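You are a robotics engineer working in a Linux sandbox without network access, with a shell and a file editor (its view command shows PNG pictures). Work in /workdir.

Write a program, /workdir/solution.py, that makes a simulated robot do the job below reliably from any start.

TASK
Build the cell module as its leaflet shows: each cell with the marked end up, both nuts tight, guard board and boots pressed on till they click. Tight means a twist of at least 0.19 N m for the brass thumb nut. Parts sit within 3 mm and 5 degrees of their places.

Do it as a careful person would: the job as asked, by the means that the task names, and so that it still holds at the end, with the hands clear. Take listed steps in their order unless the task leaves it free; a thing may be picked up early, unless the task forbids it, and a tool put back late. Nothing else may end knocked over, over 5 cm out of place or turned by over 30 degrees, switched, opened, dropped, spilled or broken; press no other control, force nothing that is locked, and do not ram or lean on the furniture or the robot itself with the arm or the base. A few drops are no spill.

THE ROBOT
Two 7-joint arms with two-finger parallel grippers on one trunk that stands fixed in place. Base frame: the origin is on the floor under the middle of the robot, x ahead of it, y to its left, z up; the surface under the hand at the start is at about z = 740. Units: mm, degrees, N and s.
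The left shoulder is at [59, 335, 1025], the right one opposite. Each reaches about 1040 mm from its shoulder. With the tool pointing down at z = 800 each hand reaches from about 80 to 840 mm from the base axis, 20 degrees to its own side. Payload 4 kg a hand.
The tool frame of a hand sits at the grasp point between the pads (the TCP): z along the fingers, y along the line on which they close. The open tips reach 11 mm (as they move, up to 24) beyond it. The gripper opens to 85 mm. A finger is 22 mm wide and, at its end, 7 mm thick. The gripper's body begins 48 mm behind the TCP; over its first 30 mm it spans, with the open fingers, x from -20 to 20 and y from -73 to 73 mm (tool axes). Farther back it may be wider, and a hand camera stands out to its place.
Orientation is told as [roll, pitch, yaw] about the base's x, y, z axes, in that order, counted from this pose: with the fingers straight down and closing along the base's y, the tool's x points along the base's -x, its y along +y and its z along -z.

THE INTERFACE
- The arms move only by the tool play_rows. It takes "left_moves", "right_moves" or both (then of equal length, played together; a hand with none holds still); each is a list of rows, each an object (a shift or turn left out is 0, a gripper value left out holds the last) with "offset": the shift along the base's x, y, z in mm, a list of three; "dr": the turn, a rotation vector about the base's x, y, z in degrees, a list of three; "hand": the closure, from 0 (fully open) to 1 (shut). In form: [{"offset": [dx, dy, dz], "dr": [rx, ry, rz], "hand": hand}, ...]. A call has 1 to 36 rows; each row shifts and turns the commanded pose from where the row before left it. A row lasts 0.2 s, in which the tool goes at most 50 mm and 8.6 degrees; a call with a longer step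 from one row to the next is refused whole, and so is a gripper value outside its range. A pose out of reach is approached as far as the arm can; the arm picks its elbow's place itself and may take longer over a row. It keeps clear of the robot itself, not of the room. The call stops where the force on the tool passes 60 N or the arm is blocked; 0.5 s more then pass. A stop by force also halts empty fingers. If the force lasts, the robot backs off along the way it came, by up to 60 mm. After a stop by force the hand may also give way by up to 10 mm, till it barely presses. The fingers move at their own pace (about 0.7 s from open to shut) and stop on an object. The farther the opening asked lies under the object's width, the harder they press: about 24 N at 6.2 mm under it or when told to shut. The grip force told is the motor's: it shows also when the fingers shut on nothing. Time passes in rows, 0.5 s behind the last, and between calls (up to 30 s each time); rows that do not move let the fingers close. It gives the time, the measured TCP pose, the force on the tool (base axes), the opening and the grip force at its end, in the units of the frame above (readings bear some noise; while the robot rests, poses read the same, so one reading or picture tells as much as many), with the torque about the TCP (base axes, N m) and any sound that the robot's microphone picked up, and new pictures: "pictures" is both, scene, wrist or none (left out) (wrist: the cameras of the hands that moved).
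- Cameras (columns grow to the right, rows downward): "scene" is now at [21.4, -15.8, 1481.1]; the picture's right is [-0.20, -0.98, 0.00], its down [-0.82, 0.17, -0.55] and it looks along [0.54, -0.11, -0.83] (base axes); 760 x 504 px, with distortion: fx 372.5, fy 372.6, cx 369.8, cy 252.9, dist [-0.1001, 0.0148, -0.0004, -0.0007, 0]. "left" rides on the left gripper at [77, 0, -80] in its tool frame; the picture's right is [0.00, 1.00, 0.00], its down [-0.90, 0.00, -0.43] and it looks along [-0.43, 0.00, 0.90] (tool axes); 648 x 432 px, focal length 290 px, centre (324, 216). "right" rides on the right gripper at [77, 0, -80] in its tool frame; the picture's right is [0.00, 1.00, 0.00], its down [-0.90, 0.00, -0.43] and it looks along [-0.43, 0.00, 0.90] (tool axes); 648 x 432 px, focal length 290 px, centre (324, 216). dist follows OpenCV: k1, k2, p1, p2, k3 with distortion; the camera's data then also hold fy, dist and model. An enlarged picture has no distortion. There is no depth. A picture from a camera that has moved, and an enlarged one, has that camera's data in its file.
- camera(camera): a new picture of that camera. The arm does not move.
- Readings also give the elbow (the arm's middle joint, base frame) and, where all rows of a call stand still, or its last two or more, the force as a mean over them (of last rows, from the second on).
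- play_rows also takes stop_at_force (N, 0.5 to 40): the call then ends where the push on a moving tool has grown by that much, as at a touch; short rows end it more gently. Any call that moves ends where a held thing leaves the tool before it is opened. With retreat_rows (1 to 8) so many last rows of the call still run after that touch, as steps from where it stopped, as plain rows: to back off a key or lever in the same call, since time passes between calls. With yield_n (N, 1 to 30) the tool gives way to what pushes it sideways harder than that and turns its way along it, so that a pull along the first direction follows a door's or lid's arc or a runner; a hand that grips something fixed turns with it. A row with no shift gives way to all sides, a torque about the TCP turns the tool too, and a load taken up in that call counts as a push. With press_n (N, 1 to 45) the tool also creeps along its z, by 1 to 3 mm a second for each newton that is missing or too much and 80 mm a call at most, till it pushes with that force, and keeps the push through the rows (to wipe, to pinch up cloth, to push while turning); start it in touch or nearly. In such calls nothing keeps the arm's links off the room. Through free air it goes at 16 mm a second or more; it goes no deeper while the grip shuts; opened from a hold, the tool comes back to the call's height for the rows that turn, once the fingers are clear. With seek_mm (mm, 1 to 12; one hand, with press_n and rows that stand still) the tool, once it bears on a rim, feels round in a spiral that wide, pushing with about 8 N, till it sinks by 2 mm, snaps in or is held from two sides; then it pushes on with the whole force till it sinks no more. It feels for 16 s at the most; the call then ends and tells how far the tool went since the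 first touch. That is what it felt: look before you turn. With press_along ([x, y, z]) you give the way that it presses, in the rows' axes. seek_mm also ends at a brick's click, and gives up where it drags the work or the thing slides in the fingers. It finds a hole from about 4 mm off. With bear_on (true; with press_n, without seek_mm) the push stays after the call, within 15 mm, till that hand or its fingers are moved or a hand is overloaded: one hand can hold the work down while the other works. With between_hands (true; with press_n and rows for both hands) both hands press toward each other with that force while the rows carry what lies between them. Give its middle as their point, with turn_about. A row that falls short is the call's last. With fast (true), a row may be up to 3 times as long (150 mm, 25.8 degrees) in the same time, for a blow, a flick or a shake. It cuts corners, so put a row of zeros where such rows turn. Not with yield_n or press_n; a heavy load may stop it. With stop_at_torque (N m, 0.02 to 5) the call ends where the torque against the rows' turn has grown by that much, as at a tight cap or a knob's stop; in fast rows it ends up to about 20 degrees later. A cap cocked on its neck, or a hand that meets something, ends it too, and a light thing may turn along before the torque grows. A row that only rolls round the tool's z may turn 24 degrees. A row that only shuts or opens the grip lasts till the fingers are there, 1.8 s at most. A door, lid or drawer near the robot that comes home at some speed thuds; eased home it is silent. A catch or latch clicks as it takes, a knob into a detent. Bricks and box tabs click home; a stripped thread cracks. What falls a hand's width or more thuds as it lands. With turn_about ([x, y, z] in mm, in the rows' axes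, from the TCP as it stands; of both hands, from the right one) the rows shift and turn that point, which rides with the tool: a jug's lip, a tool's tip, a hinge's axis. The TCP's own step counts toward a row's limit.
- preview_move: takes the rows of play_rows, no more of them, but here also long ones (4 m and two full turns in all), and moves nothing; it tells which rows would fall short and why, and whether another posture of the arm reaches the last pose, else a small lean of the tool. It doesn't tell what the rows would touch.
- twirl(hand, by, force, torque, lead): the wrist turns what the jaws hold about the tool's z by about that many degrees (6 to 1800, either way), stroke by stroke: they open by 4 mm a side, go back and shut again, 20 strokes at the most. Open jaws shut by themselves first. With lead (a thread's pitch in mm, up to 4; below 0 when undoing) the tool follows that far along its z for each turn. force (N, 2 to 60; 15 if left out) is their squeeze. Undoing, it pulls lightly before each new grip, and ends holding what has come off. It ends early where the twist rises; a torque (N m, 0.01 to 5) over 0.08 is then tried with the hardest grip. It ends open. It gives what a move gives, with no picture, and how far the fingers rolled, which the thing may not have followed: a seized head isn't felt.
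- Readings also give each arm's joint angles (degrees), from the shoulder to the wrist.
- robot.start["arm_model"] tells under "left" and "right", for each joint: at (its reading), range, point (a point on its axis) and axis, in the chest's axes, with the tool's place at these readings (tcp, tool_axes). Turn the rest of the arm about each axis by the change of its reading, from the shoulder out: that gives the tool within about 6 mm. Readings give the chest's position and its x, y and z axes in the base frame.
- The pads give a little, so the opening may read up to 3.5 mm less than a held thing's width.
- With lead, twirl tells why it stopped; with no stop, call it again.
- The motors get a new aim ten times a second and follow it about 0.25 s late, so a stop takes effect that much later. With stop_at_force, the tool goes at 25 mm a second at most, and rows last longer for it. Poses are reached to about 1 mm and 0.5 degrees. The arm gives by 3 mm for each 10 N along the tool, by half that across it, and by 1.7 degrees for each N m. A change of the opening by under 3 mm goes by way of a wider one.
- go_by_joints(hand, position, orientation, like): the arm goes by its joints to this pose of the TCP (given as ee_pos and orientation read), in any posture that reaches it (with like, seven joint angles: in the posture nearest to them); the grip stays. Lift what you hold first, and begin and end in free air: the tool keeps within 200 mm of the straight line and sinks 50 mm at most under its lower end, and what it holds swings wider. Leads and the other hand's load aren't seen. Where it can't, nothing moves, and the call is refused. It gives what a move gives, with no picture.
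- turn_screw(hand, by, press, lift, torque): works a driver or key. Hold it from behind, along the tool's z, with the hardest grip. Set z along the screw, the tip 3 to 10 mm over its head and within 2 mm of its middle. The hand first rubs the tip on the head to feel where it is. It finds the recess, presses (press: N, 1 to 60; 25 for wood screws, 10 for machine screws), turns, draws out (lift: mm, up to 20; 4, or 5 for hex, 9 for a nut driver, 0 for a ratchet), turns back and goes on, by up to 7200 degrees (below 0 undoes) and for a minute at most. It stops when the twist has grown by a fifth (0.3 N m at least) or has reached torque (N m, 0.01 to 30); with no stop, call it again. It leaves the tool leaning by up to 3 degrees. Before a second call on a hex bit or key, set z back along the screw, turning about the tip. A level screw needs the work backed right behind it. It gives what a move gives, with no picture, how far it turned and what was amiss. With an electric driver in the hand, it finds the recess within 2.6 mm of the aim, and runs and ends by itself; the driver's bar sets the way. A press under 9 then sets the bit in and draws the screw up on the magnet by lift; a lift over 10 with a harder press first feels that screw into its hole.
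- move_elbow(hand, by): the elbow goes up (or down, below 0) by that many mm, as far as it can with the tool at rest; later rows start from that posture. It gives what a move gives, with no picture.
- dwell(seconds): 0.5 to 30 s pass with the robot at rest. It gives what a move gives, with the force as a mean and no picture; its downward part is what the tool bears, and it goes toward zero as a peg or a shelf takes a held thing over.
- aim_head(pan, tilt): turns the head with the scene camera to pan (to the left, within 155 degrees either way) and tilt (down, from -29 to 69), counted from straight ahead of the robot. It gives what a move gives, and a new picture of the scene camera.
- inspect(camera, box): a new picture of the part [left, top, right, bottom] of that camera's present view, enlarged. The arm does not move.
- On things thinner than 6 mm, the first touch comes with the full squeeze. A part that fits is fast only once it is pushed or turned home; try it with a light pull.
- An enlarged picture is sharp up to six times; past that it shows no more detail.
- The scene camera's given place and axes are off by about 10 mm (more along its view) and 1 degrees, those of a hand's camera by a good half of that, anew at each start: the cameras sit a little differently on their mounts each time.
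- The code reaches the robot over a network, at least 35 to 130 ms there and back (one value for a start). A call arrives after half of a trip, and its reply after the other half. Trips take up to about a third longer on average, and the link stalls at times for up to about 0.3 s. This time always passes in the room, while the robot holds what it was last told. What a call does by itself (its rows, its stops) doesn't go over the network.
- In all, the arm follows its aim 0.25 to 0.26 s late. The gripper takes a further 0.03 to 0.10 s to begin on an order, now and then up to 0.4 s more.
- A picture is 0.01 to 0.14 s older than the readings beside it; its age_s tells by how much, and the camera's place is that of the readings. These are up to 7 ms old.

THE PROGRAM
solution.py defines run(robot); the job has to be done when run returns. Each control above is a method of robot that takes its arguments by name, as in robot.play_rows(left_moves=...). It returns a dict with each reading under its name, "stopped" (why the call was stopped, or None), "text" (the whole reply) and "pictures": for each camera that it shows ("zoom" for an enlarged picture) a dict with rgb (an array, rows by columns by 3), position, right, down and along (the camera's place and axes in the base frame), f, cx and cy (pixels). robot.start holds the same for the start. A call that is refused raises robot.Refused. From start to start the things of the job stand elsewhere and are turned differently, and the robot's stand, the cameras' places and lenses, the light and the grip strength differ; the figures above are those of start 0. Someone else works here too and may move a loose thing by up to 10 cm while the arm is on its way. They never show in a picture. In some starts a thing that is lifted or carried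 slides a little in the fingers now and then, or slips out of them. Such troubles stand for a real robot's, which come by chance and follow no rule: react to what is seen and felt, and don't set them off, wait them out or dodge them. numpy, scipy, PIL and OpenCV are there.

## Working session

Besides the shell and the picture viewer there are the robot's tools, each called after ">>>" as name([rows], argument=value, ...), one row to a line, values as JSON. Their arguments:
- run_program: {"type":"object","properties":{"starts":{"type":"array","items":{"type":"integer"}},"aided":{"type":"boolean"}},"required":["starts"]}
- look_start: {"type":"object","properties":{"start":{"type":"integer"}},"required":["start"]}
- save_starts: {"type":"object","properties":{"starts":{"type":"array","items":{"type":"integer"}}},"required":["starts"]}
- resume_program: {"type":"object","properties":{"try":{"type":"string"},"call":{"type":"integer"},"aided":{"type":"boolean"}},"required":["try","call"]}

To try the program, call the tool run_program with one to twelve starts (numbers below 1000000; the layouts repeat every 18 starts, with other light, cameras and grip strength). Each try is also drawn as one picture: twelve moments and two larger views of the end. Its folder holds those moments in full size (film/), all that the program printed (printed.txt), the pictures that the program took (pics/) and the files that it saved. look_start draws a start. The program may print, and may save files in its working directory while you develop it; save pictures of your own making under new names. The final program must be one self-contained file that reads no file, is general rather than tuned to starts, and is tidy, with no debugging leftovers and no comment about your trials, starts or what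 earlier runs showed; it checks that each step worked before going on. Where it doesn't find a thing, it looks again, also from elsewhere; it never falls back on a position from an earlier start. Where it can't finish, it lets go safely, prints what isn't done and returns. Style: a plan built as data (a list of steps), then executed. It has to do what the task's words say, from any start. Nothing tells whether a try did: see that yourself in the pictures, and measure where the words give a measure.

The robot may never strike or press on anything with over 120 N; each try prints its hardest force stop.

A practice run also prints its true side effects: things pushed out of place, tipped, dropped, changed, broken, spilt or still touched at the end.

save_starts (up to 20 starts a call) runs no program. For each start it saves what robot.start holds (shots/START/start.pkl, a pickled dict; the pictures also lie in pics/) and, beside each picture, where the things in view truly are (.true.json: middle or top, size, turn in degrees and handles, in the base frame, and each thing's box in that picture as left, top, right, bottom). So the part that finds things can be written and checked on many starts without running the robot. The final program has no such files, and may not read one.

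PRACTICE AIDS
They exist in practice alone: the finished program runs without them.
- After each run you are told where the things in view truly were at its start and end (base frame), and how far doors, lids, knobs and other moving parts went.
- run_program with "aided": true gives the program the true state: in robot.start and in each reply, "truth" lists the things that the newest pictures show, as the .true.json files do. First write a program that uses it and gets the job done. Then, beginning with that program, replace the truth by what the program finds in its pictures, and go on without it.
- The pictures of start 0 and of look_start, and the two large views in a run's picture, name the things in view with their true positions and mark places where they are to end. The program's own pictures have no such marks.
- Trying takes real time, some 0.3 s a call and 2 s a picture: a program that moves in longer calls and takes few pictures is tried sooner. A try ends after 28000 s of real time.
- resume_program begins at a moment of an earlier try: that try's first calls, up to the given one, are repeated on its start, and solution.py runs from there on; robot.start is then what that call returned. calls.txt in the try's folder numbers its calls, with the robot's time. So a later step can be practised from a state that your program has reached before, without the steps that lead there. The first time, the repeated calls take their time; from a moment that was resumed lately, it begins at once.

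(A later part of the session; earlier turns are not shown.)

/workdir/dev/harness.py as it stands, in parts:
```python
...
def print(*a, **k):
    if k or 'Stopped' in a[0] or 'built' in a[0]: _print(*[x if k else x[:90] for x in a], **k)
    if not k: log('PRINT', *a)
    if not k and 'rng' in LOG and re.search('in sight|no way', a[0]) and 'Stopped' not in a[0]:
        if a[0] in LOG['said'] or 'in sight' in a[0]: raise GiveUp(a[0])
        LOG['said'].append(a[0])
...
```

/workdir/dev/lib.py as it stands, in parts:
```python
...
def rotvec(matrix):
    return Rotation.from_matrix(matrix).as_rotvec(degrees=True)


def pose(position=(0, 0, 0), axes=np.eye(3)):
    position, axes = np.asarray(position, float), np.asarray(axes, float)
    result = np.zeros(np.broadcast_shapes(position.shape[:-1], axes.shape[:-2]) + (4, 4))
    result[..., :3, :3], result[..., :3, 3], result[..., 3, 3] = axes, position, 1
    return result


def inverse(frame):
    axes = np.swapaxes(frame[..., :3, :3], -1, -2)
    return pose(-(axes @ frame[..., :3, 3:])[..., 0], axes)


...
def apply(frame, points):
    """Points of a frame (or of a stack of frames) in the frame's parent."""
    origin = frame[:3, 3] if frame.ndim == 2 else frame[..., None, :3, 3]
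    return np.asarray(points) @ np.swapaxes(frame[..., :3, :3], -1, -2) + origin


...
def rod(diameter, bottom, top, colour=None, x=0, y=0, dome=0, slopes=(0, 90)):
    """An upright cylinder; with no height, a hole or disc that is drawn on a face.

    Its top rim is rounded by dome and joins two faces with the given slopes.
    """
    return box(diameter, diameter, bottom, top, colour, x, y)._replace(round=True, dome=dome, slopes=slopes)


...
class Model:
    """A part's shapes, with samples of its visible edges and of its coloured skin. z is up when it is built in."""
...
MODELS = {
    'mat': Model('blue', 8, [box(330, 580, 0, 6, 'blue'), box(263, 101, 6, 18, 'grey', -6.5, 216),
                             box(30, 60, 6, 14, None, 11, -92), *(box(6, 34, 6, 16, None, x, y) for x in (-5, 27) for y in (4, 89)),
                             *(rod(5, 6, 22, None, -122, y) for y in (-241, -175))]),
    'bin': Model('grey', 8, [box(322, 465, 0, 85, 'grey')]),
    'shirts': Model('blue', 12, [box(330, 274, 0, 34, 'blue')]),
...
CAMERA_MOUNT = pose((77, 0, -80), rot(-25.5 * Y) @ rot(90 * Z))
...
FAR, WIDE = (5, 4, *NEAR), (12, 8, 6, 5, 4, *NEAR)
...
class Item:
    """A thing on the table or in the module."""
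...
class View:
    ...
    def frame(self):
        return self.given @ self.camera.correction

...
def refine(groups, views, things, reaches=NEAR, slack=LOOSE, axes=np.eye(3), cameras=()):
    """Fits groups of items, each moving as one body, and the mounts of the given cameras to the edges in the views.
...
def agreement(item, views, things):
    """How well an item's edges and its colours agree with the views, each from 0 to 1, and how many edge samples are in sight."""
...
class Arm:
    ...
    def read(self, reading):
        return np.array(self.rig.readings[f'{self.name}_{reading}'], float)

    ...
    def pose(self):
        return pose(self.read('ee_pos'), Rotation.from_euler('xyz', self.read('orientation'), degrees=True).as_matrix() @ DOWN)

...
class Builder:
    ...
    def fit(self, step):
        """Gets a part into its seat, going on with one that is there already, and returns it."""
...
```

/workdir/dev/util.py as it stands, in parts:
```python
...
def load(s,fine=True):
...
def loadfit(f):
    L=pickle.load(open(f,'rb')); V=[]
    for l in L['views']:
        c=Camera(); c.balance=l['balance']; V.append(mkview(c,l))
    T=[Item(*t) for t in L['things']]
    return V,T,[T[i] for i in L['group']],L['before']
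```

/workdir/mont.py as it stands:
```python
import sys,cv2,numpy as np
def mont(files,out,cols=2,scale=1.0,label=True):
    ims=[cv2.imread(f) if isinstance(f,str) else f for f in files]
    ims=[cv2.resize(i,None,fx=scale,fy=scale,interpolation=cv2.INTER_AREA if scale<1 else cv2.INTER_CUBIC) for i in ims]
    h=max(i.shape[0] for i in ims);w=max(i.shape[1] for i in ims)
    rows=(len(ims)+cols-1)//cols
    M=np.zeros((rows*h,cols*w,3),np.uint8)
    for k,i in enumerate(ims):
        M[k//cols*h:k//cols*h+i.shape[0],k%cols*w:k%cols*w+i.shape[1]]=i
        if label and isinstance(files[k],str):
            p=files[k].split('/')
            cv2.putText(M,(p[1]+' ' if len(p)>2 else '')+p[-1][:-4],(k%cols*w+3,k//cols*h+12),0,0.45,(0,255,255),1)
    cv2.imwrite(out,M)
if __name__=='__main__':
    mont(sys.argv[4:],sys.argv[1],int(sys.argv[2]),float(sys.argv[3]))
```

```bash
cd /workdir; W=220 ./lg 037_start113 15 17 | grep -v "module edges" | head -80
```

```text
STEP 15 thumb nut
MOVE nut[589. -321. 753.]2 4r w25 d7.5 2/1 to [585. -5. 849.]
  #414 t760 r 12 [78.3 -301.5 -38.] F [0.1 -0.4 -0.1] w34.7 [-16. 44. -33. 79. 26. 67. 53.] 
  #415 t762 r 5 [-1.2 0.2 -60.2] F [0. 0.5 -0.3] w34.7 
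  fit79 grip nut at [588.9 -321. 752.5] moved [-0.22 0.07 -0.] [0. -0. -0.] agree [0.67 0.76 77.]
  #417 t764 r 6 [0.9 0.3 -27.1] {stop_at_force: 6} F [-0.6 -0.4 -0.3] w34.7 
  #418 t766 r 6 [-0.5 0.1 -27.6] {stop_at_force: 6} F [-0.2 -0.1 -0.1] w34.7 
  #419 t768 r 3 [0. 0. 0.] F [0.1 0.1 -0.1] w24.3 
  #420 t769 r 4 [0. 0. 12.5] F [-0.1 0.1 -0.5] w24.3 L[-32.5 313.3 11.6][-3. -1.4 76.] 
  #421 t770 r 4 [0. 0. 13.] F [0.3 0.2 -0.3] w24.3 L[-32. 314.1 24.5][-3. -1.4 76.] 
  #422 t774 r 16 [-5.2 315.4 120.5] F [-0.4 0.2 -0.2] w24.3 L[-73. -1. 145.2][0.1 -0.1 0.2] [26. 48. -14. 57. 12. 75. -41.] 
  fit80 measure_load nut at [583.7 -4. 896.6] moved [-0.98 0.15 -1.47] [-0.22 -2.17 -0.] agree [0.7 0.58 70.]
  fit81 fit_module base at [514.6 -14.4 799.5] moved [-0.01 0.4 -0.] [0. 0. -0.1] agree [0.63 0.46 191.]
  #425 t777 r 4 [1.7 -1.2 -24.8] F [-0.1 -0.1 -0.7] w24.3 L[-72.1 1.7 119.3][0.2 -0.2 -0.] 
  #426 t778 r 3 [-0.1 1.5 -5.3] F [-0.3 0.4 -1.] w24.3 L[-71.7 0.2 113.9][-0.2 0.3 -0.1] 
  #427 t779 r 4 [0. 0. 0.] {press_n: 8} F [-1.1 -0.7 2.2] w23.4 L[-72.6 0.6 103.7][-0.2 0.2 -0.] 
  #428 t781 r 4 [0. 0. 0.] {press_n: 6} F [-0.3 -2.4 5.3] w23.4 L[-72.5 0.6 103.7][-0.2 0.2 -0.] 
   TEXT left_ft_torque: [0.01, -0.01, 0.02] | right_ft_torque: [0.0, 0.01, -0.02] | fingers rolled: 540.0 | strokes: 5
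  #429 t824 r twirl {by: 540, torque: 0.23, lead: 1.0} F [0. 0.1 -0.1] w36.0 {fingers rolled: 540.0, strokes: 5}
  fit82 fit_module base at [514.1 -14.8 799.5] moved [-0.46 -0.4 -0.01] [-0. 0. 0.19] agree [0.73 0.64 192.]
  fit83 watch nut at [584.7 -5.7 857.8] moved [-0.07 0.05 1.21] [-0.01 -0.02 -0.] agree [0.58 0.46 77.]
  #431 t826 r 3 [-0.7 -0.1 -1.7] F [0.3 0.2 0.] w36.0 
   TEXT left_ft_torque: [0.01, 0.01, -0.01] | right_ft_torque: [0.01, 0.02, -0.02] | fingers rolled: 540.0 | strokes: 5
  #432 t870 r twirl {by: 540, torque: 0.23, lead: 1.0} F [-0.2 -0.1 0.1] w35.2 {fingers rolled: 540.0, strokes: 5}
  fit84 fit_module base at [514.6 -14.5 799.5] moved [0.44 0.26 -0.01] [0. 0. -0.25] agree [0.73 0.66 180.]
  fit85 watch nut at [584.7 -5.3 855.5] moved [-0.03 -0.01 -2.29] [-0. -0.03 -0.] agree [0.66 0.36 77.]
  #434 t872 r 3 [0.8 -0.2 -1.8] F [-0.1 0.1 0.1] w35.2 
   TEXT left_ft_torque: [0.0, 0.0, 0.0] | right_ft_torque: [0.0, -0.01, -0.03] | fingers rolled: 540.0 | strokes: 5
  #435 t916 r twirl {by: 540, torque: 0.23, lead: 1.0} F [-0.2 -0.2 0.] w35.8 {fingers rolled: 540.0, strokes: 5}
  fit86 fit_module base at [514.7 -14.4 799.5] moved [0.12 0.09 -0.01] [0. 0.01 0.06] agree [0.67 0.64 180.]
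  fit87 watch nut at [584.8 -5.1 853.9] moved [-0.05 -0.01 -1.51] [-0. -0.02 -0.] agree [0.63 0.41 77.]
  #437 t918 r 3 [0.2 -0.2 -0.2] F [0.3 -0. 0.2] w35.2 
   TEXT left_ft_torque: [0.02, -0.01, 0.0] | right_ft_torque: [0.01, 0.01, 0.02] | fingers rolled: 540.0 | strokes: 5
  #438 t962 r twirl {by: 540, torque: 0.23, lead: 1.0} F [0. 0.1 0.1] w35.8 {fingers rolled: 540.0, strokes: 5}
  fit88 fit_module base at [514.6 -14.2 799.5] moved [-0.09 0.23 -0.01] [-0. 0.01 -0.03] agree [0.68 0.64 183.]
  fit89 watch nut at [584.8 -5. 852.4] moved [-0.05 -0.04 -1.5] [0. -0.03 0.] agree [0.64 0.38 77.]
  #440 t964 r 3 [0. 0. -0.8] F [0.2 -0.2 -0.4] w35.4 
   TEXT left_ft_torque: [0.04, 0.01, 0.0] | right_ft_torque: [0.0, 0.01, -0.02] | fingers rolled: 17.0 | strokes: 2 | stopped: the twist at the wrist rose to the torque asked for
  #441 t976 r twirl {by: 540, torque: 0.23, lead: 1.0} F [0.2 -0.1 0.1] w35.4 STOP the twist at the wrist rose to the torque asked for {fingers rolled: 17.0, strokes: 2}
  fit90 fit_module base at [514.8 -14.3 799.5] moved [0.23 -0.08 -0.01] [0.01 0. -0.2] agree [0.72 0.65 259.]
  fit91 watch nut at [585. -5.2 852.6] moved [-0.06 0.09 -0.19] [-0.02 -0.03 -0.] agree [0.65 0.33 76.]
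   TEXT left_ft_torque: [-0.03, -0.03, -0.03] | right_ft_torque: [-0.02, -0.02, 0.0] | fingers rolled: 1.0 | strokes: 2 | stopped: the twist at the wrist rose to the torque asked for
  #443 t988 r twirl {by: 90, torque: 0.35, lead: 1.0} F [-0.1 0.1 -0.] w35.7 STOP the twist at the wrist rose to the torque asked for {fingers rolled: 1.0, strokes: 2}
  #444 t990 r 6 [-1.3 -0. 60.] F [-0.3 0.1 0.6] w35.7 
  fit92 fit_module base at [514.8 -14.3 799.5] moved [-0.06 -0.05 -0.] [0. 0. 0.07] agree [0.67 0.64 252.]
  fit93 watch nut at [585. -5.2 852.4] moved [-0.02 0.03 -0.35] [-0.01 -0. -0.] agree [0.58 0.52 76.]
STATE 16 call 445 real 950s cpu 108s
STEP 16 thumb nut
MOVE nut[561. -242. 753.]2 4r w25 d7.5 2/1 to [442. -23. 846.]
  #446 t996 r 22 [-21.3 -236.7 -37.4] F [-0.1 -0.1 -0.3] w35.7 [-5. 38. -27. 86. 21. 60. 81.] 
  #447 t997 r 5 [-0.7 2. -65.] F [0.4 0.1 -0.3] w35.1 
  fit94 grip nut at [561.5 -241.7 752.6] moved [0.36 0.5 -0.] [0. -0. -0.] agree [0.66 0.76 77.]
  #449 t999 r 6 [1.2 -0.6 -26.3] {stop_at_force: 6} F [0.6 0.2 -0.5] w35.1 
  #450 t1001 r 6 [-0.5 -0.4 -28.4] {stop_at_force: 6} F [-0.8 0.4 -0.7] w35.1 
  #451 t1003 r 3 [0. 0. 0.] F [0.1 0.2 0.] w23.2 
  #452 t1004 r 4 [0. 0. 12.5] F [-0.4 -0.2 0.] w23.2 L[-16.7 231.6 13.4][-0.9 -2. 111.1] 
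  #453 t1005 r 4 [0.1 0. 12.] F [-0.1 0.2 -0.1] w23.2 L[-17.6 231.7 25.4][-0.9 -2. 111.1] 
  #454 t1010 r 20 [-121.9 218.9 117.] F [-0.5 0.1 -0.1] w23.2 L[71.9 -0. 145.7][-0.2 0.3 0.] [39. 30. -0. 90. 1. 58. -43.] 
  fit95 measure_load nut at [440.6 -23.1 893.4] moved [-0.79 0.35 -1.92] [-0.03 -0.71 -0.] agree [0.66 0.99 57.]
  fit96 fit_module base at [515.3 -14.2 799.5] moved [0.56 0.15 -0.] [0. -0. -0.04] agree [0.63 0.62 63.]
  #457 t1012 r 4 [2. -0.1 -24.7] F [0.5 -0.2 -1.] w23.2 L[72.6 0. 118.3][0. 0.2 0.1] 
  #458 t1014 r 3 [0.7 0.2 -4.2] F [-0. -0.1 -0.3] w23.2 L[71.6 -0.4 114.5][-0.1 -0.4 0.1] 
  #459 t1015 r 4 [0. 0. 0.] {press_n: 8} F [-0.5 -0.3 3.2] w23.2 L[71. -0.9 106.5][0. -0.3 0.1] 
  #460 t1016 r 4 [0. 0. 0.] {press_n: 8} F [-1.2 -0.9 7.9] w23.2 L[70.9 -1. 106.5][0.1 -0.2 0.1] 
  #461 t1018 r 4 [0. 0. 0.] {press_n: 12} F [-2. -0.8 10.4] w23.2 L[70.3 -1. 105.9][0.2 -0.2 0.1] 
  #462 t1023 r 4 [-0.4 -0.2 -0.] {press_n: 12, seek_mm: 3} F [-0.2 -0.3 7.5] w23.2 L[65.4 3.5 100.2][0.7 0.1 -0.1] STOP stopped in row 4 (right hand): it sank and bears again, or is held from two sides; the commanded pos
  #463 t1025 r 4 [-0.3 -0. 12.9] F [0.4 0. -0.2] w23.2 L[65.2 3.5 113.1][0.7 0.1 -0.1] 
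  #464 t1026 r 4 [-0.6 -0. 12.9] F [-0.2 -0.4 -0.4] w23.2 L[65.4 3.1 126.][0.7 0.1 -0.1] 
  fit97 measure_load nut at [449.4 -25.5 877.4] moved [0.38 -0. 1.59] [0.06 1.66 0.01] agree [0.5 0.73 57.]
  fit98 fit_module base at [515.4 -14.1 799.5] moved [0.07 0.1 -0.] [0. -0. -0.08] agree [0.61 0.62 47.]
  #467 t1028 r 4 [-10.5 2.7 -8.9] F [-0. -0.5 -0.5] w23.2 L[72.5 0.2 119.8][-0.3 -0. -0.] 
  #468 t1029 r 3 [0.5 0.2 -5.8] F [0.3 0.2 -0.5] w23.2 L[71.7 0.4 113.9][0.2 -0.1 -0.] 
  #469 t1031 r 4 [0. 0. 0.] {press_n: 8} F [-0.9 -0.7 3.9] w23.2 L[71.4 -0.5 106.6][0.3 -0. -0.] 
  #470 t1032 r 4 [0. 0. 0.] {press_n: 8} F [-1.4 -0.7 7.5] w23.2 L[71.3 -0.6 106.6][0.4 0.1 0.] 
  #471 t1034 r 4 [0. 0. 0.] {press_n: 12} F [-2.5 -1. 10.9] w23.2 L[71. -0.5 106.5][0.5 0.1 0.] 
  #472 t1048 r 4 [-0.4 -0.2 -0.] {press_n: 12, seek_mm: 3} F [-0.7 -0.4 7.8] w23.2 L[77.9 -1.5 102.6][0.6 0.5 0.5] STOP stopped in row 4 (right hand): it sank and bears again, or is held from two sides; the commanded pos
  #473 t1050 r 4 [-0.3 -0. 11.7] F [0.1 -0.2 -0.2] w23.2 L[77.8 -0.8 114.9][0.7 0.7 0.4] 
  #474 t1051 r 4 [-0.4 0.8 11.1] F [-0.4 0.2 -0.2] w23.2 L[77.7 -1.6 125.4][0.7 0.7 0.4] 
PRINT thumb nut: the nut does not go in
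  #475 t1056 r 16 [129.1 -214.4 -2.3] F [-0.2 -0.7 -0.3] w23.2 L[-19.9 233.1 120.4][-1.2 -2. -78.6] [34. 38. 28. 86. -5. 60. -91.] 
```

```bash
cd /workdir; python - <<'EOF'
import cv2,numpy as np
im=cv2.imread('runs/037_start113/final.jpg'); w=im.shape[1]//2
cv2.imwrite('/tmp/m.jpg',np.vstack([im[:,:w],im[:,w:]]))
EOF
```

```text
(no output)
```

View /tmp/m.jpg

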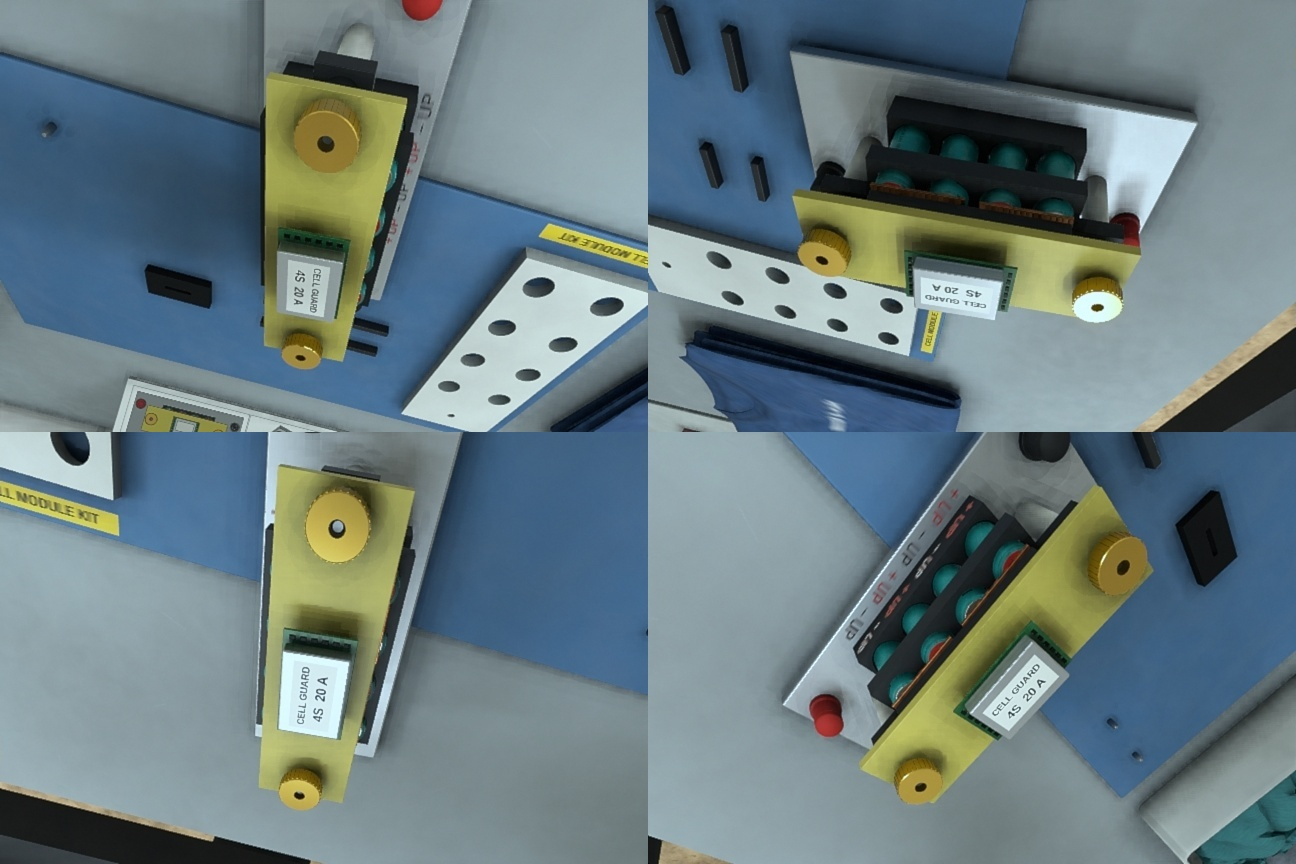

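```bash
cd /workdir; cat > dev/nut_s.py <<'EOF'
import glob,re,sys
for f in sorted(glob.glob('runs/03[167]*/out.txt')+glob.glob('runs/02[678]*/out.txt')):
    txt=open(f).read()
    out=[]
    for s in (15,16):
        m=re.search(rf'^STEP {s} .*?^STATE {s+1}',txt,re.S|re.M)
        if not m: continue
        t=m.group(0)
        zs=[float(l.split('L[')[1].split(']')[0].split()[2]) for l in t.split('\n') if 'press_n' in l and 'L[' in l]
        zs=[z for z in zs if z>90]
        rolled=sum(float(x) for x in re.findall(r'\{fingers rolled: ([\d.]+)',t))
        ml=re.findall(r'measure_load nut .*? moved \[\S+ \S+ (\S+)\]',t)
        out.append(f'{zs[0]-100:.1f}/{zs[-1]-100:.1f} n{len(zs)} turns {rolled/360:.1f} ml{ml[0]}')
    print(f[5:-8],' | '.join(out))
EOF
python dev/nut_s.py
```

```text
026_start72 3.7/3.6 n2 turns 6.0 ml-1.68 | 4.5/4.5 n2 turns 6.1 ml-0.55
026_start73 4.4/4.5 n2 turns 6.0 ml-0.87 | 4.5/4.5 n2 turns 6.1 ml-0.66
026_start74 4.1/4.2 n2 turns 5.9 ml-0.93 | 6.4/1.7 n5 turns 6.1 ml-2.27
026_start75 4.5/4.5 n2 turns 6.0 ml-0.77 | 3.4/3.4 n2 turns 6.2 ml-0.59
026_start76 4.1/4.1 n2 turns 6.0 ml-1.21 | 3.5/3.5 n2 turns 6.0 ml-1.38
026_start77 4.5/4.5 n2 turns 6.0 ml-1.46 | 3.8/3.7 n2 turns 6.0 ml-0.94
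026_start78 6.4/4.0 n3 turns 6.0 ml-1.23 | 4.1/4.1 n2 turns 6.0 ml-1.59
026_start79 4.3/4.3 n2 turns 6.0 ml-1.12 | 4.0/4.0 n2 turns 6.1 ml-1.52
026_start80 3.7/3.7 n2 turns 6.0 ml-1.42 | 2.9/2.9 n2 turns 7.5 ml-0.28
026_start81 7.3/3.8 n4 turns 6.1 ml-1.21 | 4.3/4.3 n2 turns 6.0 ml-1.04
026_start82 4.4/4.3 n2 turns 6.0 ml-0.89 | 5.1/5.1 n2 turns 6.0 ml-0.79
026_start83 7.5/2.9 n4 turns 6.1 ml-2.26 | 6.3/3.8 n3 turns 6.1 ml-1.38
027_start102 4.5/4.5 n2 turns 6.1 ml-1.23 | 3.7/3.7 n2 turns 6.1 ml-1.57
027_start103 4.0/4.0 n2 turns 6.0 ml-1.23 | 4.0/4.0 n2 turns 6.0 ml-0.64
027_start104 3.3/3.3 n2 turns 6.0 ml-1.94 | 4.3/4.4 n2 turns 5.9 ml0.08
027_start105 3.9/3.9 n2 turns 6.0 ml-0.59 | 7.0/3.6 n4 turns 6.0 ml-0.84
027_start106 4.1/4.1 n2 turns 6.0 ml-1.07 | 3.2/3.2 n2 turns 6.0 ml-1.94
027_start107 4.7/4.7 n2 turns 6.1 ml-0.91
027_start84 4.0/4.0 n2 turns 6.1 ml-1.26 | 4.6/4.6 n2 turns 6.0 ml-0.71
027_start85 3.8/3.8 n2 turns 6.0 ml-0.98 | 3.3/3.3 n2 turns 5.9 ml-0.83
027_start86 4.2/4.2 n2 turns 6.0 ml-1.05 | 3.9/3.9 n2 turns 6.1 ml-0.11
027_start87 4.1/4.1 n2 turns 6.0 ml-1.32 | 3.9/3.9 n2 turns 5.9 ml-1.42
027_start88 4.4/4.4 n2 turns 6.0 ml-0.93 | 3.4/3.3 n2 turns 6.0 ml-0.93
027_start89 5.4/5.4 n2 turns 6.0 ml-3.03 | 3.6/3.6 n2 turns 6.0 ml-1.
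028_start107 4.2/4.2 n2 turns 6.0 ml-4.16 | 4.3/4.3 n2 turns 6.0 ml-1.13
028_start85 4.0/4.0 n2 turns 6.0 ml-1.06 | 4.0/4.0 n2 turns 6.0 ml-0.97
031_start90 4.2/4.2 n2 turns 6.0 ml-1.2 | 4.2/4.2 n2 turns 6.1 ml-0.7
031_start91 4.8/4.8 n2 turns 6.1 ml-1.36 | 4.6/4.6 n2 turns 5.9 ml-0.98
031_start92 5.8/3.7 n3 turns 6.4 ml-2.05 | 3.0/3.0 n2 turns 6.0 ml-2.21
031_start93 3.5/3.5 n2 turns 6.0 ml-1.91 | 4.7/4.7 n2 turns 6.0 ml-1.5
031_start94 4.8/4.8 n2 turns 6.0 ml-0.98 | 3.5/3.5 n2 turns 5.9 ml-1.99
031_start95 3.3/3.3 n2 turns 6.0 ml-1.74 | 5.3/3.3 n2 turns 6.1 ml-0.86
036_start101 6.3/3.0 n3 turns 6.0 ml-2.21 | 3.7/3.7 n2 turns 6.0 ml-1.99
036_start124 3.8/3.8 n2 turns 6.0 ml-0.92 | 4.3/4.3 n2 turns 6.1 ml-1.27
036_start96 6.1/3.3 n3 turns 6.1 ml-1.16 | 7.7/4.1 n6 turns 6.1 ml-1.84
036_start97 4.6/4.7 n2 turns 6.0 ml-1.04 | 4.5/4.5 n2 turns 6.1 ml-0.97
036_start98 5.1/5.1 n2 turns 6.0 ml-0.62 | 4.5/4.5 n2 turns 6.0 ml-0.01
037_start108 3.9/3.9 n2 turns 6.1 ml-1.3 | 7.7/2.5 n5 turns 6.1 ml-1.42
037_start109 4.2/4.2 n2 turns 5.9 ml-1.42 | 3.9/3.9 n2 turns 6.1 ml-1.67
037_start110 4.6/4.6 n2 turns 6.0 ml-0.69 | 7.4/2.0 n5 turns 6.1 ml-1.77
037_start111 4.2/4.1 n2 turns 6.1 ml-1. | 3.8/3.8 n2 turns 6.4 ml-2.
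037_start112 7.3/2.5 n5 turns 6.0 ml-2.01 | 6.2/2.8 n4 turns 6.0 ml-1.4
037_start113 3.7/3.7 n2 turns 6.0 ml-1.47 | 6.5/3.0 n12 turns 6.1 ml-1.92
037_start114 4.3/4.4 n2 turns 6.0 ml-1.16 | 3.7/3.7 n2 turns 6.0 ml-1.32
037_start115 3.3/3.3 n2 turns 6.0 ml-2.27 | 4.1/4.1 n2 turns 6.1 ml-1.62
037_start116 4.9/4.9 n2 turns 6.0 ml-1.13 | 4.2/4.2 n2 turns 6.0 ml-0.46
037_start117 4.2/4.1 n2 turns 6.4 ml-1.42 | 4.4/4.4 n2 turns 6.3 ml-1.08
```

```bash
cd /workdir/dev; cat > ml.py <<'EOF'
from util import *
import re,collections
D=collections.defaultdict(list)
for f in sorted(glob.glob('../runs/03[67]*/out.txt')):
    prev=None
    for l in open(f):
        if l.startswith('MOVE'): prev=l
        m=re.match(r'  fit(\d+) measure_load (.*?) at',l)
        if m and prev:
            V,T,G,b=loadfit(f[:-7]+f'fit{int(m.group(1)):03d}.pkl'); it=G[0]
            tool=V[0].frame@inverse(CAMERA_MOUNT)
            d=(it.centre-apply(b,it.model.middle))@tool[:3,:3]
            low=lambda p: p[:3,3] if p[2,2]>0 else apply(p,2*it.model.middle)
            D[it.kind].append([*d,*((low(it.pose)-low(b))@tool[:3,:3]),*(rotvec(it.pose[:3,:3]@b[:3,:3].T)@tool[:3,:3])]); prev=None
for k,v in D.items():
    v=np.array(v); print(k,len(v),'median',np.median(v,0),'mad',1.48*np.median(abs(v-np.median(v,0)),0))
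EOF
ulimit -v 2500000; timeout 550 python ml.py
```

```text
Traceback (most recent call last):
  File "/workdir/dev/ml.py", line 10, in <module>
    V,T,G,b=loadfit(f[:-7]+f'fit{int(m.group(1)):03d}.pkl'); it=G[0]
                                                                ~^^^
IndexError: list index out of range
```

```bash
cd /workdir/dev; sed -i "s/; it=G\[0\]/\n            if not G: prev=None; continue\n            it=G[0]/" ml.py; ulimit -v 2500000; timeout 550 python ml.py
```

```text
(no output)
```

```bash
cd /workdir/dev; python - <<'EOF'
from util import *
L=pickle.load(open('../runs/037_start113/fit095.pkl','rb'))
print(L['group'],[k for k,_ in L['things']])
EOF
sed -i "s/            if not G: prev=None; continue/            it=Item(m.group(2),b); tool=V[0].frame@inverse(CAMERA_MOUNT); refine([[it]],V,T,FAR,(1,1,1,.5,1,.5),tool[:3,:3])/; /^            it=G\[0\]/d" ml.py; ulimit -v 2500000; timeout 550 python ml.py
```

```text
[] ['mat', 'bin', 'shirts', 'leaflet', 'base', 'cover', 'holder', 'cell', 'cell', 'cell', 'cell', 'cell', 'cell', 'cell', 'cell', 'plate', 'plate', 'board', 'sensor', 'nut', 'red boot', 'black boot', 'sleeve', 'sleeve']
sensor 15 median [-0.69 -0.3   0.7  -1.01 -0.23  0.91  0.03 -1.21 -0.01] mad [0.45 0.8  0.86 0.87 0.58 0.9  0.5  0.8  0.03]
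cell 121 median [-0.17 -0.05  0.16  0.03 -0.06  0.15  0.01  0.23  0.  ] mad [0.62 0.41 0.65 1.01 0.3  0.65 0.53 1.01 0.03]
sleeve 30 median [-0.39  0.19  0.37 -0.46  0.2   0.37  0.02 -0.15 -0.01] mad [0.64 0.41 0.81 0.58 0.33 0.79 0.52 0.44 0.03]
holder 22 median [-0.11  0.2   0.04 -0.14  0.23  0.05 -0.   -0.06  0.02] mad [0.19 0.37 0.38 0.21 0.3  0.38 0.14 0.13 0.07]
plate 30 median [-0.68  0.02  0.72 -0.68  0.02  0.72 -0.06 -0.25  0.01] mad [0.23 0.34 0.26 0.26 0.35 0.26 0.66 0.28 0.26]
cover 15 median [-0.11 -0.18  0.16 -0.16 -0.17  0.17  0.04 -0.15  0.02] mad [0.26 0.43 0.25 0.27 0.32 0.22 0.42 0.31 0.1 ]
nut 34 median [-1.24  0.03  1.38 -1.19  0.01  1.38  0.01  0.2  -0.  ] mad [0.41 0.42 0.51 0.36 0.43 0.51 0.12 1.06 0.01]
board 15 median [-0.21  0.11  0.07 -0.17  0.09  0.19 -0.3   0.12  0.25] mad [0.48 0.39 0.57 0.41 0.35 0.53 0.2  0.43 0.45]
red boot 15 median [-0.78  0.01  1.37 -0.85  0.03  1.4  -0.08 -0.13  0.01] mad [0.44 0.42 0.41 0.29 0.43 0.45 0.16 0.21 0.05]
black boot 16 median [-0.99 -0.2   0.85 -0.99 -0.19  0.84  0.02  0.02  0.01] mad [0.34 0.61 0.39 0.33 0.6  0.4  0.12 0.2  0.07]
```

```bash
cd /workdir; cat > dev/st.py <<'EOF'
import glob,re,sys,collections,numpy as np
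D=collections.defaultdict(list)
for f in sorted(glob.glob('runs/03[167]*/out.txt')+glob.glob('runs/02[678]*/out.txt') if len(sys.argv)<2 else glob.glob(f'runs/{sys.argv[1]}*/out.txt')):
    txt=open(f).read()+'\nSTATE 20'
    for s in range(20):
        m=re.search(rf'^STEP {s} (.*?)\n.*?^STATE {s+1}',txt,re.S|re.M)
        if not m: continue
        t=m.group(0)
        P=[l for l in t.split('\n') if re.search('press_n: (8|12|6)',l) and 'L[' in l]
        k=next((i for i,l in enumerate(P) if 'press_n: 6' in l),None)
        if k is None: continue
        z=float(P[k].split('L[')[1].split(']')[0].split()[2])
        F=np.array(P[k].split('F [')[1].split(']')[0].split(),float)
        D[m.group(1)].append((k,any('press_n: 12' in l for l in P[:k]),any('seek' in l for l in P[:k]),z,np.hypot(*F[:2])))
for k,v in D.items():
    v=np.array(v,float); print(f'{k:20s}',len(v),'presses',np.bincount(v[:,0].astype(int)),'stall',int(v[:,1].sum()),'seek',int(v[:,2].sum()),'z',np.percentile(v[:,3],[2,25,50,75,98]).round(1),'side',np.percentile(v[:,4],[50,90]).round(1))
EOF
python dev/st.py; cat runs/03[167]*/out.txt runs/02[678]*/out.txt | grep "^PRINT" | sed 's/by [0-9]* mm.*//' | sort | uniq -c | sort -rn
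```

```text
temperature sensor   47 presses [ 0  0 46  1] stall 0 seek 0 z [ 9.2  9.9 10.3 10.8 11.8] side [1.6 2.6]
cell with + up       188 presses [  0   0 170   6  12] stall 12 seek 12 z [10.4 11.2 11.5 11.8 12.4] side [1.3 2.1]
cell with - up       188 presses [  0   0 154   5  27   1   1] stall 29 seek 29 z [79.4 80.4 80.7 81.  81.7] side [1.6 2.7]
spacer sleeve        94 presses [ 0  0  0  0 41 46  5  1  0  0  0  0  0  0  0  0  0  0  0  0  0  0  0  0
  1] stall 2 seek 2 z [ 9.5 10.7 11.1 11.6 12.6] side [1.5 2.3]
upper holder         47 presses [ 0  0  0 44  2  0  0  0  0  0  0  0  0  0  1] stall 1 seek 0 z [61.1 61.4 61.5 61.7 61.9] side [1.5 2. ]
bus plate            94 presses [ 0 94] stall 0 seek 0 z [82.7 83.9 84.5 85.1 86.2] side [1.1 1.8]
clamp cover          47 presses [ 0  0 34  7  5  0  0  1] stall 4 seek 3 z [72.9 73.5 73.7 73.9 74.2] side [1.3 2. ]
thumb nut            93 presses [ 0 78  5  4  5  0  0  0  0  0  0  1] stall 10 seek 6 z [102.4 103.6 104.  104.4 105.1] side [2.8 3.6]
guard board          46 presses [ 0 43  1  0  2] stall 2 seek 2 z [102.4 103.1 103.6 103.8 104.4] side [2.3 3.8]
red boot             45 presses [ 0  0 38  4  3] stall 3 seek 1 z [12.6 15.9 16.1 16.8 17.6] side [2.1 3.5]
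black boot           45 presses [ 0  0 36  6  1  0  2] stall 3 seek 2 z [13.7 15.8 16.1 16.6 17. ] side [2.  3.9]
     45 PRINT The module is built.
     10 PRINT cell with - up: the cell slipped out of the fingers
      9 PRINT cell with + up: the cell slipped out of the fingers
      7 PRINT thumb nut: the nut is no longer where it was
      6 PRINT thumb nut: the nut slipped out of the fingers
      6 PRINT temperature sensor: the sensor is not seen in its seat
      5 PRINT red boot: the red boot is no longer where it was
      4 PRINT bus plate: the plate slipped out of the fingers
      3 PRINT upper holder: the holder is no longer where it was
      3 PRINT black boot: the fingers did not get hold of the black boot
      2 PRINT red boot: the fingers did not get hold of the red boot
      2 PRINT cell with + up: the cell is no longer where it was
      2 PRINT black boot: the black boot slipped out of the fingers
      2 PRINT black boot: the black boot is no longer where it was
      1 PRINT upper holder: the right arm fell short 
      1 PRINT upper holder: the holder slipped out of the fingers
      1 PRINT thumb nut: the nut is not on its post
      1 PRINT thumb nut: the nut does not go in
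      1 PRINT spacer sleeve: the sleeve is not seen in its seat
      1 PRINT spacer sleeve: the sleeve does not go in
      1 PRINT red boot: the red boot slipped out of the fingers
      1 PRINT red boot: the red boot does not go in
      1 PRINT guard board: the board slipped out of the fingers
      1 PRINT clamp cover: the cover slipped out of the fingers
      1 PRINT bus plate: the right arm fell short 
      1 PRINT bus plate: the fingers did not get hold of the plate
      1 PRINT black boot: the black boot is not seen in its seat
      1 PRINT Stopped: 8 attempts at the thumb nut have failed. Not done: thumb nut, guard board, red boot, black boot.
      1 PRINT Stopped: 8 attempts at the red boot have failed. Not done: red boot, black boot.
      1 PRINT RETEST [[1.7, 0.04], [2.9, 0.07], [4.4, -0.01], [6.1, -0.01], [7.6, 0.0], [9.0, 0.06], [10.3, 0.13], [11.5, 0.25]]
      1 PRINT RETEST [[1.5, 0.14], [2.7, 0.16], [4.1, 0.14], [5.8, 0.13], [7.2, 0.08], [8.9, 0.06], [10.3, 0.0], [11.9, 0.05], [13.5, 0.06], [15.0, -0.04]]
      1 PRINT RETEST [[1.5, 0.09], [2.7, 0.05], [4.1, 0.02], [5.8, 0.03], [7.3, 0.03], [9.0, 0.01], [10.3, 0.02], [11.9, -0.05], [13.2, 0.0], [15.1, -0.01]]
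      1 PRINT RETEST [[1.5, 0.06], [2.9, 0.05], [4.3, 0.02], [6.0, 0.04], [7.7, 0.01], [9.2, 0.0], [10.7, 0.03], [12.1, -0.05], [13.7, -0.09], [15.0, 0.0]]
      1 PRINT RETEST [[1.4, 0.1], [3.1, 0.08], [4.5, 0.07], [6.1, 0.04], [7.8, -0.02], [9.2, -0.03], [10.8, -0.03], [12.3, -0.05], [14.1, -0.11], [15.2, -0.04]]
      1 PRINT RETEST [[1.4, 0.16], [2.8, 0.21], [4.4, 0.06], [5.9, 0.08], [7.2, 0.14], [8.8, 0.08], [10.2, 0.1], [11.9, -0.02], [13.5, 0.04], [14.8, 0.18]]
      1 PRINT RETEST [[1.4, 0.04], [2.8, 0.06], [4.6, -0.01], [5.8, 0.09], [7.7, -0.02], [9.1, -0.09], [10.5, -0.04], [11.9, 0.05], [13.4, 0.01], [15.2, -0.04]]
      1 PRINT RETEST [[1.3, 0.23]]
      1 PRINT RETEST [[1.3, 0.1], [2.9, 0.05], [4.2, 0.08], [6.0, 0.03], [7.5, 0.04], [8.9, 0.01], [10.6, -0.04], [12.3, -0.04], [13.4, -0.02], [15.3, -0.05]]
      1 PRINT RETEST [[1.3, 0.11], [2.5, 0.05], [4.3, 0.13], [5.7, 0.1], [7.2, 0.08], [8.8, 0.06], [10.2, 0.03], [11.8, 0.06], [13.5, -0.03], [15.0, -0.02]]
      1 PRINT RETEST [[1.3, 0.08], [2.6, 0.04], [4.0, 0.06], [5.8, 0.03], [7.3, 0.03], [8.7, 0.07], [10.3, 0.03], [11.9, -0.09], [13.3, -0.06], [15.1, -0.1]]
      1 PRINT RETEST [[1.3, 0.03], [2.9, 0.07], [4.4, 0.03], [6.1, 0.04], [7.4, 0.03], [9.0, -0.02], [10.5, -0.06], [11.9, 0.02], [13.6, -0.04], [15.2, 0.04]]
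      1 PRINT RETEST [[1.2, 0.2], [2.6, 0.26]]
      1 PRINT RETEST [[1.2, 0.2], [2.5, 0.19], [4.2, 0.18], [5.9, 0.14], [7.2, 0.11], [8.6, 0.09], [10.3, 0.1], [11.8, 0.03], [13.3, 0.06], [15.0, -0.01]]
      1 PRINT RETEST [[1.2, 0.26]]
      1 PRINT RETEST [[1.2, 0.17], [2.5, 0.12], [4.0, 0.09], [5.5, 0.14], [7.0, 0.11], [8.8, 0.06], [10.2, -0.01], [11.6, -0.03], [13.1, -0.03], [14.8, -0.03]]
      1 PRINT RETEST [[1.1, 0.19], [2.8, 0.17], [4.2, 0.3]]
      1 PRINT RETEST [[1.1, 0.05], [2.8, 0.28]]
      1 PRINT RETEST [[1.1, 0.05], [2.7, -0.05], [4.3, -0.01], [5.9, -0.02], [7.3, -0.08], [8.9, -0.14], [10.5, -0.1], [11.6, 0.09], [13.1, 0.18], [14.2, 0.21]]
      1 PRINT RETEST [[1.0, 0.19], [2.6, 0.24]]
      1 PRINT RETEST [[1.0, 0.12], [2.5, 0.21], [3.5, 0.28]]
      1 PRINT RETEST [[0.8, 0.18], [2.6, 0.29]]
      1 PRINT RETEST [[0.8, 0.12], [2.7, 0.04], [4.3, 0.03], [5.7, 0.09], [7.2, 0.09], [8.5, -0.04], [10.0, 0.13], [11.7, 0.02], [13.2, 0.0], [14.7, 0.01]]
```

```bash
cd /workdir/dev; cat > ml2.py <<'EOF'
from util import *
import re,collections
S=collections.defaultdict(list)
for f in sorted(glob.glob('../runs/03[167]*/out.txt')):
    prev=None
    for l in open(f):
        if l.startswith('MOVE'): prev=l
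        m=re.match(r'  fit(\d+) measure_load (.*?) at',l)
        if m and prev: S[m.group(2)].append(f[:-7]+f'fit{int(m.group(1)):03d}.pkl'); prev=None
def boot2(colour,d,h,d2,h2):
    return Model(colour, 1.5, [rod(d, 0, h, colour, dome=0.8, slopes=(38, 90)), rod(d2, 5, h2, colour, dome=0.8, slopes=(0, 38)), rod(7.5, 0, 0)])
VAR={'nut':{d:Model('brass', 2, [rod(15, 0, 4), rod(d, 4, 14, 'brass'), rod(6.2, 14, 14), rod(7, 0, 0)]) for d in (25,24.7,24.5,24.3)},
 'red boot':{d:boot2('red',*d) for d in ((18,18.1,10.6,21),(17.8,18.1,10.6,21),(17.7,18.1,10.4,21),(17.6,18.1,10.6,21))},
 'black boot':{d:boot2('dark',*d) for d in ((18,18.1,10.6,21),(17.8,18.1,10.6,21),(17.7,18.1,10.4,21),(17.6,18.1,10.6,21))}}
for k,var in VAR.items():
    R=collections.defaultdict(list)
    for f in S[k]:
        V,T,G,b=loadfit(f); tool=V[0].frame@inverse(CAMERA_MOUNT)
        for n,m in var.items():
            MODELS[k]=m; it=Item(k,b); refine([[it]],V,T,FAR,(1,1,1,.5,1,.5),tool[:3,:3])
            R[n].append([*((it.centre-apply(b,m.middle))@tool[:3,:3]),agreement(it,V,T).edges])
    for n,v in R.items():
        v=np.array(v); print(k,n,len(v),'median',np.median(v,0),'mad',1.48*np.median(abs(v-np.median(v,0)),0))
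EOF
ulimit -v 2500000; timeout 550 python ml2.py; cd ..; grep -h -B3 "seek_mm" runs/037*/out.txt | grep "w2[01]\.\|w19" | cut -c1-150 | head -48
```

```text
nut 25 46 median [-1.31  0.03  1.38  0.68] mad [0.36 0.39 0.56 0.04]
nut 24.7 46 median [-0.7   0.    0.71  0.69] mad [0.43 0.39 0.59 0.03]
nut 24.5 46 median [-0.41 -0.04  0.27  0.69] mad [0.39 0.4  0.6  0.04]
nut 24.3 46 median [ 0.   -0.07 -0.15  0.69] mad [0.41 0.4  0.65 0.03]
red boot (18, 18.1, 10.6, 21) 21 median [-0.87  0.06  1.37  0.6 ] mad [0.35 0.42 0.49 0.04]
red boot (17.8, 18.1, 10.6, 21) 21 median [-0.56  0.06  1.07  0.63] mad [0.33 0.46 0.36 0.05]
red boot (17.7, 18.1, 10.4, 21) 21 median [-0.36  0.05  0.85  0.64] mad [0.33 0.48 0.45 0.05]
red boot (17.6, 18.1, 10.6, 21) 21 median [-0.26  0.05  0.64  0.65] mad [0.3  0.46 0.41 0.04]
black boot (18, 18.1, 10.6, 21) 22 median [-0.95 -0.24  1.    0.58] mad [0.33 0.52 0.54 0.08]
black boot (17.8, 18.1, 10.6, 21) 22 median [-0.67 -0.15  0.79  0.61] mad [0.26 0.44 0.68 0.06]
black boot (17.7, 18.1, 10.4, 21) 22 median [-0.45 -0.13  0.63  0.61] mad [0.3  0.42 0.68 0.06]
black boot (17.6, 18.1, 10.6, 21) 22 median [-0.32 -0.12  0.64  0.62] mad [0.45 0.41 0.76 0.05]
  #180 t383 l 4 [0. 0. 0.] {press_n: 8} F [-1.2 1.3 4.8] w20.6 L[12.7 19.9 33.3][0.1 0.4 -0.3] 
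  #181 t385 l 6 [-0.2 0.3 -0.] {press_n: 8} F [-1.6 1. 7.6] w20.6 L[12.6 19.9 33.3][0.2 0.4 -0.4] 
  #182 t386 l 6 [-0.2 0.2 -0.] {press_n: 12} F [-2.5 1.9 10.9] w20.6 L[12.5 19.8 33.2][0.2 0.4 -0.3] 
  #183 t394 l 6 [-0.3 0.4 -0.] {press_n: 12, seek_mm: 3} F [-1. -0.1 6.4] w20.6 L[12.1 19.5 11.8][2.7 1.4 -0.2] STOP stopped in row 6 (left hand): it 
  #121 t316 r 4 [0. 0. 0.] {press_n: 8} F [-1.4 -0.6 3.9] w20.8 L[-44. -21.4 32.3][0.1 -0.1 0.2] 
  #122 t318 r 6 [0. 0. 0.] {press_n: 8} F [-2.5 -1.1 7.2] w20.8 L[-44.1 -21.4 32.3][0.1 -0.1 0.2] 
  #123 t320 r 6 [-0.4 -0.2 -0.] {press_n: 12} F [-2.9 -2.1 11.1] w20.8 L[-44.2 -21.5 32.3][0.2 -0.3 0.2] 
  #124 t326 r 6 [-0.5 -0.4 -0.] {press_n: 12, seek_mm: 3} F [-1.7 -0. 6.1] w20.8 L[-42.2 -20.8 11.1][1. 0.9 0.4] STOP stopped in row 6 (right hand): i
  #191 t443 l 4 [0. 0. 0.] {press_n: 8} F [-0.8 0.7 4.1] w20.8 L[14.4 -20.2 33.6][-0.1 -0.2 -0.1] 
  #192 t445 l 6 [0. 0. 0.] {press_n: 8} F [-1.2 1.1 7.1] w20.8 L[14.6 -20.5 33.6][-0.1 -0.1 -0.1] 
  #193 t447 l 6 [0. 0. 0.] {press_n: 12} F [-2.6 1.7 10.6] w20.8 L[15.2 -20.9 33.3][-0.2 -0.1 -0.1] 
  #194 t451 l 6 [-0.4 0.3 -0.] {press_n: 12, seek_mm: 3} F [-0.5 1. 5.4] w20.8 L[16.3 -23. 11.7][-2.1 1.6 -0.5] STOP stopped in row 6 (left hand): it 
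  #216 t484 l 4 [0. 0. 0.] {press_n: 8} F [-0.9 0.8 3.8] w20.7 L[15.2 21.8 33.4][-0.4 -0.3 0.2] 
  #217 t486 l 6 [0. 0. 0.] {press_n: 8} F [-1.8 1.7 7.2] w20.7 L[15.5 21.6 33.5][-0.4 -0.3 0.2] 
  #218 t488 l 6 [-0.3 0.3 -0.] {press_n: 12} F [-2.7 3. 11.2] w20.7 L[15.6 21.5 33.5][-0.4 -0.3 0.2] 
  #219 t493 l 6 [-0.5 0.6 -0.] {press_n: 12, seek_mm: 3} F [-0.2 1.2 5.4] w20.7 L[15.3 19.6 11.7][-2.4 0.6 -0.] STOP stopped in row 6 (left hand): it 
  #195 t383 l 4 [0. 0. 0.] {press_n: 8} F [-1. 0.6 2.9] w20.8 L[-14.2 -20.7 101.9][-0.3 -0.3 -0.2] 
  #196 t384 l 6 [0. 0. 0.] {press_n: 8} F [-1.5 1.1 7.3] w20.8 L[-14.6 -20.6 101.9][0. -0.3 -0.2] 
  #197 t386 l 6 [-0.3 0.2 -0.] {press_n: 12} F [-1.8 1.1 11.] w20.8 L[-14.7 -20.6 101.9][-0.1 -0.1 -0.2] 
  #198 t393 l 6 [-0.3 0.2 -0.] {press_n: 12, seek_mm: 3} F [-0.5 -0.1 6.4] w20.8 L[-12.3 -22.1 79.6][0.1 1.6 -0.2] STOP stopped in row 6 (left hand): 
  #158 t340 l 4 [0. 0. 0.] {press_n: 8} F [-1. 0.8 3.2] w21.0 L[13.8 -22.4 32.4][0. -0. 0.] 
  #159 t342 l 6 [0. 0. 0.] {press_n: 8} F [-2.1 1.7 7.7] w21.0 L[13.6 -22.4 32.4][0. -0. 0.] 
  #160 t344 l 6 [-0.4 0.3 -0.] {press_n: 12} F [-2.4 2. 10.7] w21.0 L[13.4 -22.5 32.4][0.1 0.2 0.1] 
  #161 t352 l 6 [-0.5 0.4 -0.] {press_n: 12, seek_mm: 3} F [-0.6 -0. 6.3] w21.0 L[12.9 -23. 10.7][2.5 1.8 -0.5] STOP stopped in row 6 (left hand): it 
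```

```bash
cd /workdir; cat > dev/bt.py <<'EOF'
import glob,re,sys
for f in sorted(glob.glob(f'runs/{sys.argv[1]}*/out.txt')):
    txt=open(f).read()+'\nSTATE 20'
    for s in map(int,sys.argv[2:]):
        m=re.search(rf'^STEP {s} (.*?)\n.*?^STATE {s+1}',txt,re.S|re.M)
        if not m: continue
        o=[]
        for l in m.group(0).split('\n'):
            if 'press_n' in l:
                z=float(l.split('L[')[1].split(']')[0].split()[2])-{17:104,18:15.7,19:15.7,15:100,16:100}[s] if 'L[' in l else 99
                F=float(l.split('F [')[1].split(']')[0].split()[2])
                o.append(f"{re.search(r'press_n: (\d+)',l).group(1)}{'s'*('seek' in l)}:{z:.1f}@{F:.0f}"+''.join('*'+h for h in re.findall('snap|click|pop',l.split('heard')[-1] if 'heard' in l else '')))
        print(f[9:-8],s,' '.join(o))
EOF
python dev/bt.py 03[67] 18 19
```

```text
start101 18 8:7.6@3 8:0.4@4*snap 6:0.3@6
start101 19 8:11.3@3 8:10.8@8 12:-0.1@7*snap 6:-0.1@6
start124 18 8:11.8@4 8:6.8@5 8:0.5@3*snap 6:0.3@6
start124 19 8:99.0@7 8:99.0@7 5:-10.9@2 8:99.0@7 8:5.5@0 8:-0.4@4*snap 6:-0.4@6
start96 18 8:5.3@0 8:0.3@3*snap 6:0.3@6
start96 19 8:7.1@1 8:0.6@3*snap 6:0.5@6
start97 18 8:5.2@0 8:0.5@4*snap 6:0.4@6
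start97 19 8:6.7@-0 8:0.4@3*snap 6:0.4@5
start98 18 8:4.8@0 8:0.7@5*snap 6:0.7@6
start98 19 8:5.9@-0 8:0.3@5*snap 6:0.3@6
start108 18 8:6.0@-0 8:1.8@5*snap 6:1.8@6
start108 19 8:9.8@3 8:1.0@4 6:0.6@6 12:-0.7@10*snap 5:-0.8@5
start109 18 8:11.5@4 8:4.4@3 8:0.7@5 6:0.7@6 12:0.0@11*snap 5:0.0@5
start109 19 8:7.6@3 8:1.0@4*snap 6:0.9@6
start110 18 8:8.2@0 8:1.2@5*snap 6:1.1@6
start110 19 8:5.0@0 8:-1.3@3*snap 6:-1.4@5
start111 18 8:8.3@4 8:1.3@3*snap 6:1.2@6
start111 19 8:7.2@-0 8:1.4@4*snap 6:1.3@7
start112 18 8:6.5@0 8:0.3@5*snap 6:0.2@6
start112 19 8:9.3@1 8:4.0@2 8:1.4@5*snap 6:1.3@6
start113 18 8:7.0@0 8:-0.2@2*snap 6:-0.2@6
start113 19 8:6.3@0 8:0.4@3*snap 6:0.4@6
start114 18 8:12.1@4 8:11.7@8 12:0.3@3*snap 6:0.3@6
start114 19 8:99.0@7 8:9.2@1 8:3.6@2 8:2.5@8 8:2.5@8 12:2.0@11 12s:1.2@10*snap 6:1.1@7
start115 18 8:5.1@-0 8:0.4@5*snap 6:0.4@5
start115 19 8:6.5@2 8:0.3@4*snap 6:0.3@6
start116 18 8:6.4@-0 8:1.0@5*snap 6:0.9@6
start116 19 8:11.1@4 8:0.1@4*snap 6:0.1@6
start117 18 8:7.6@0 8:1.1@3*snap 6:1.1@6
start117 19 8:10.5@2 8:2.2@2 8:0.1@6 6:-0.1@6 12:-1.3@10*snap 5:-1.4@5
```

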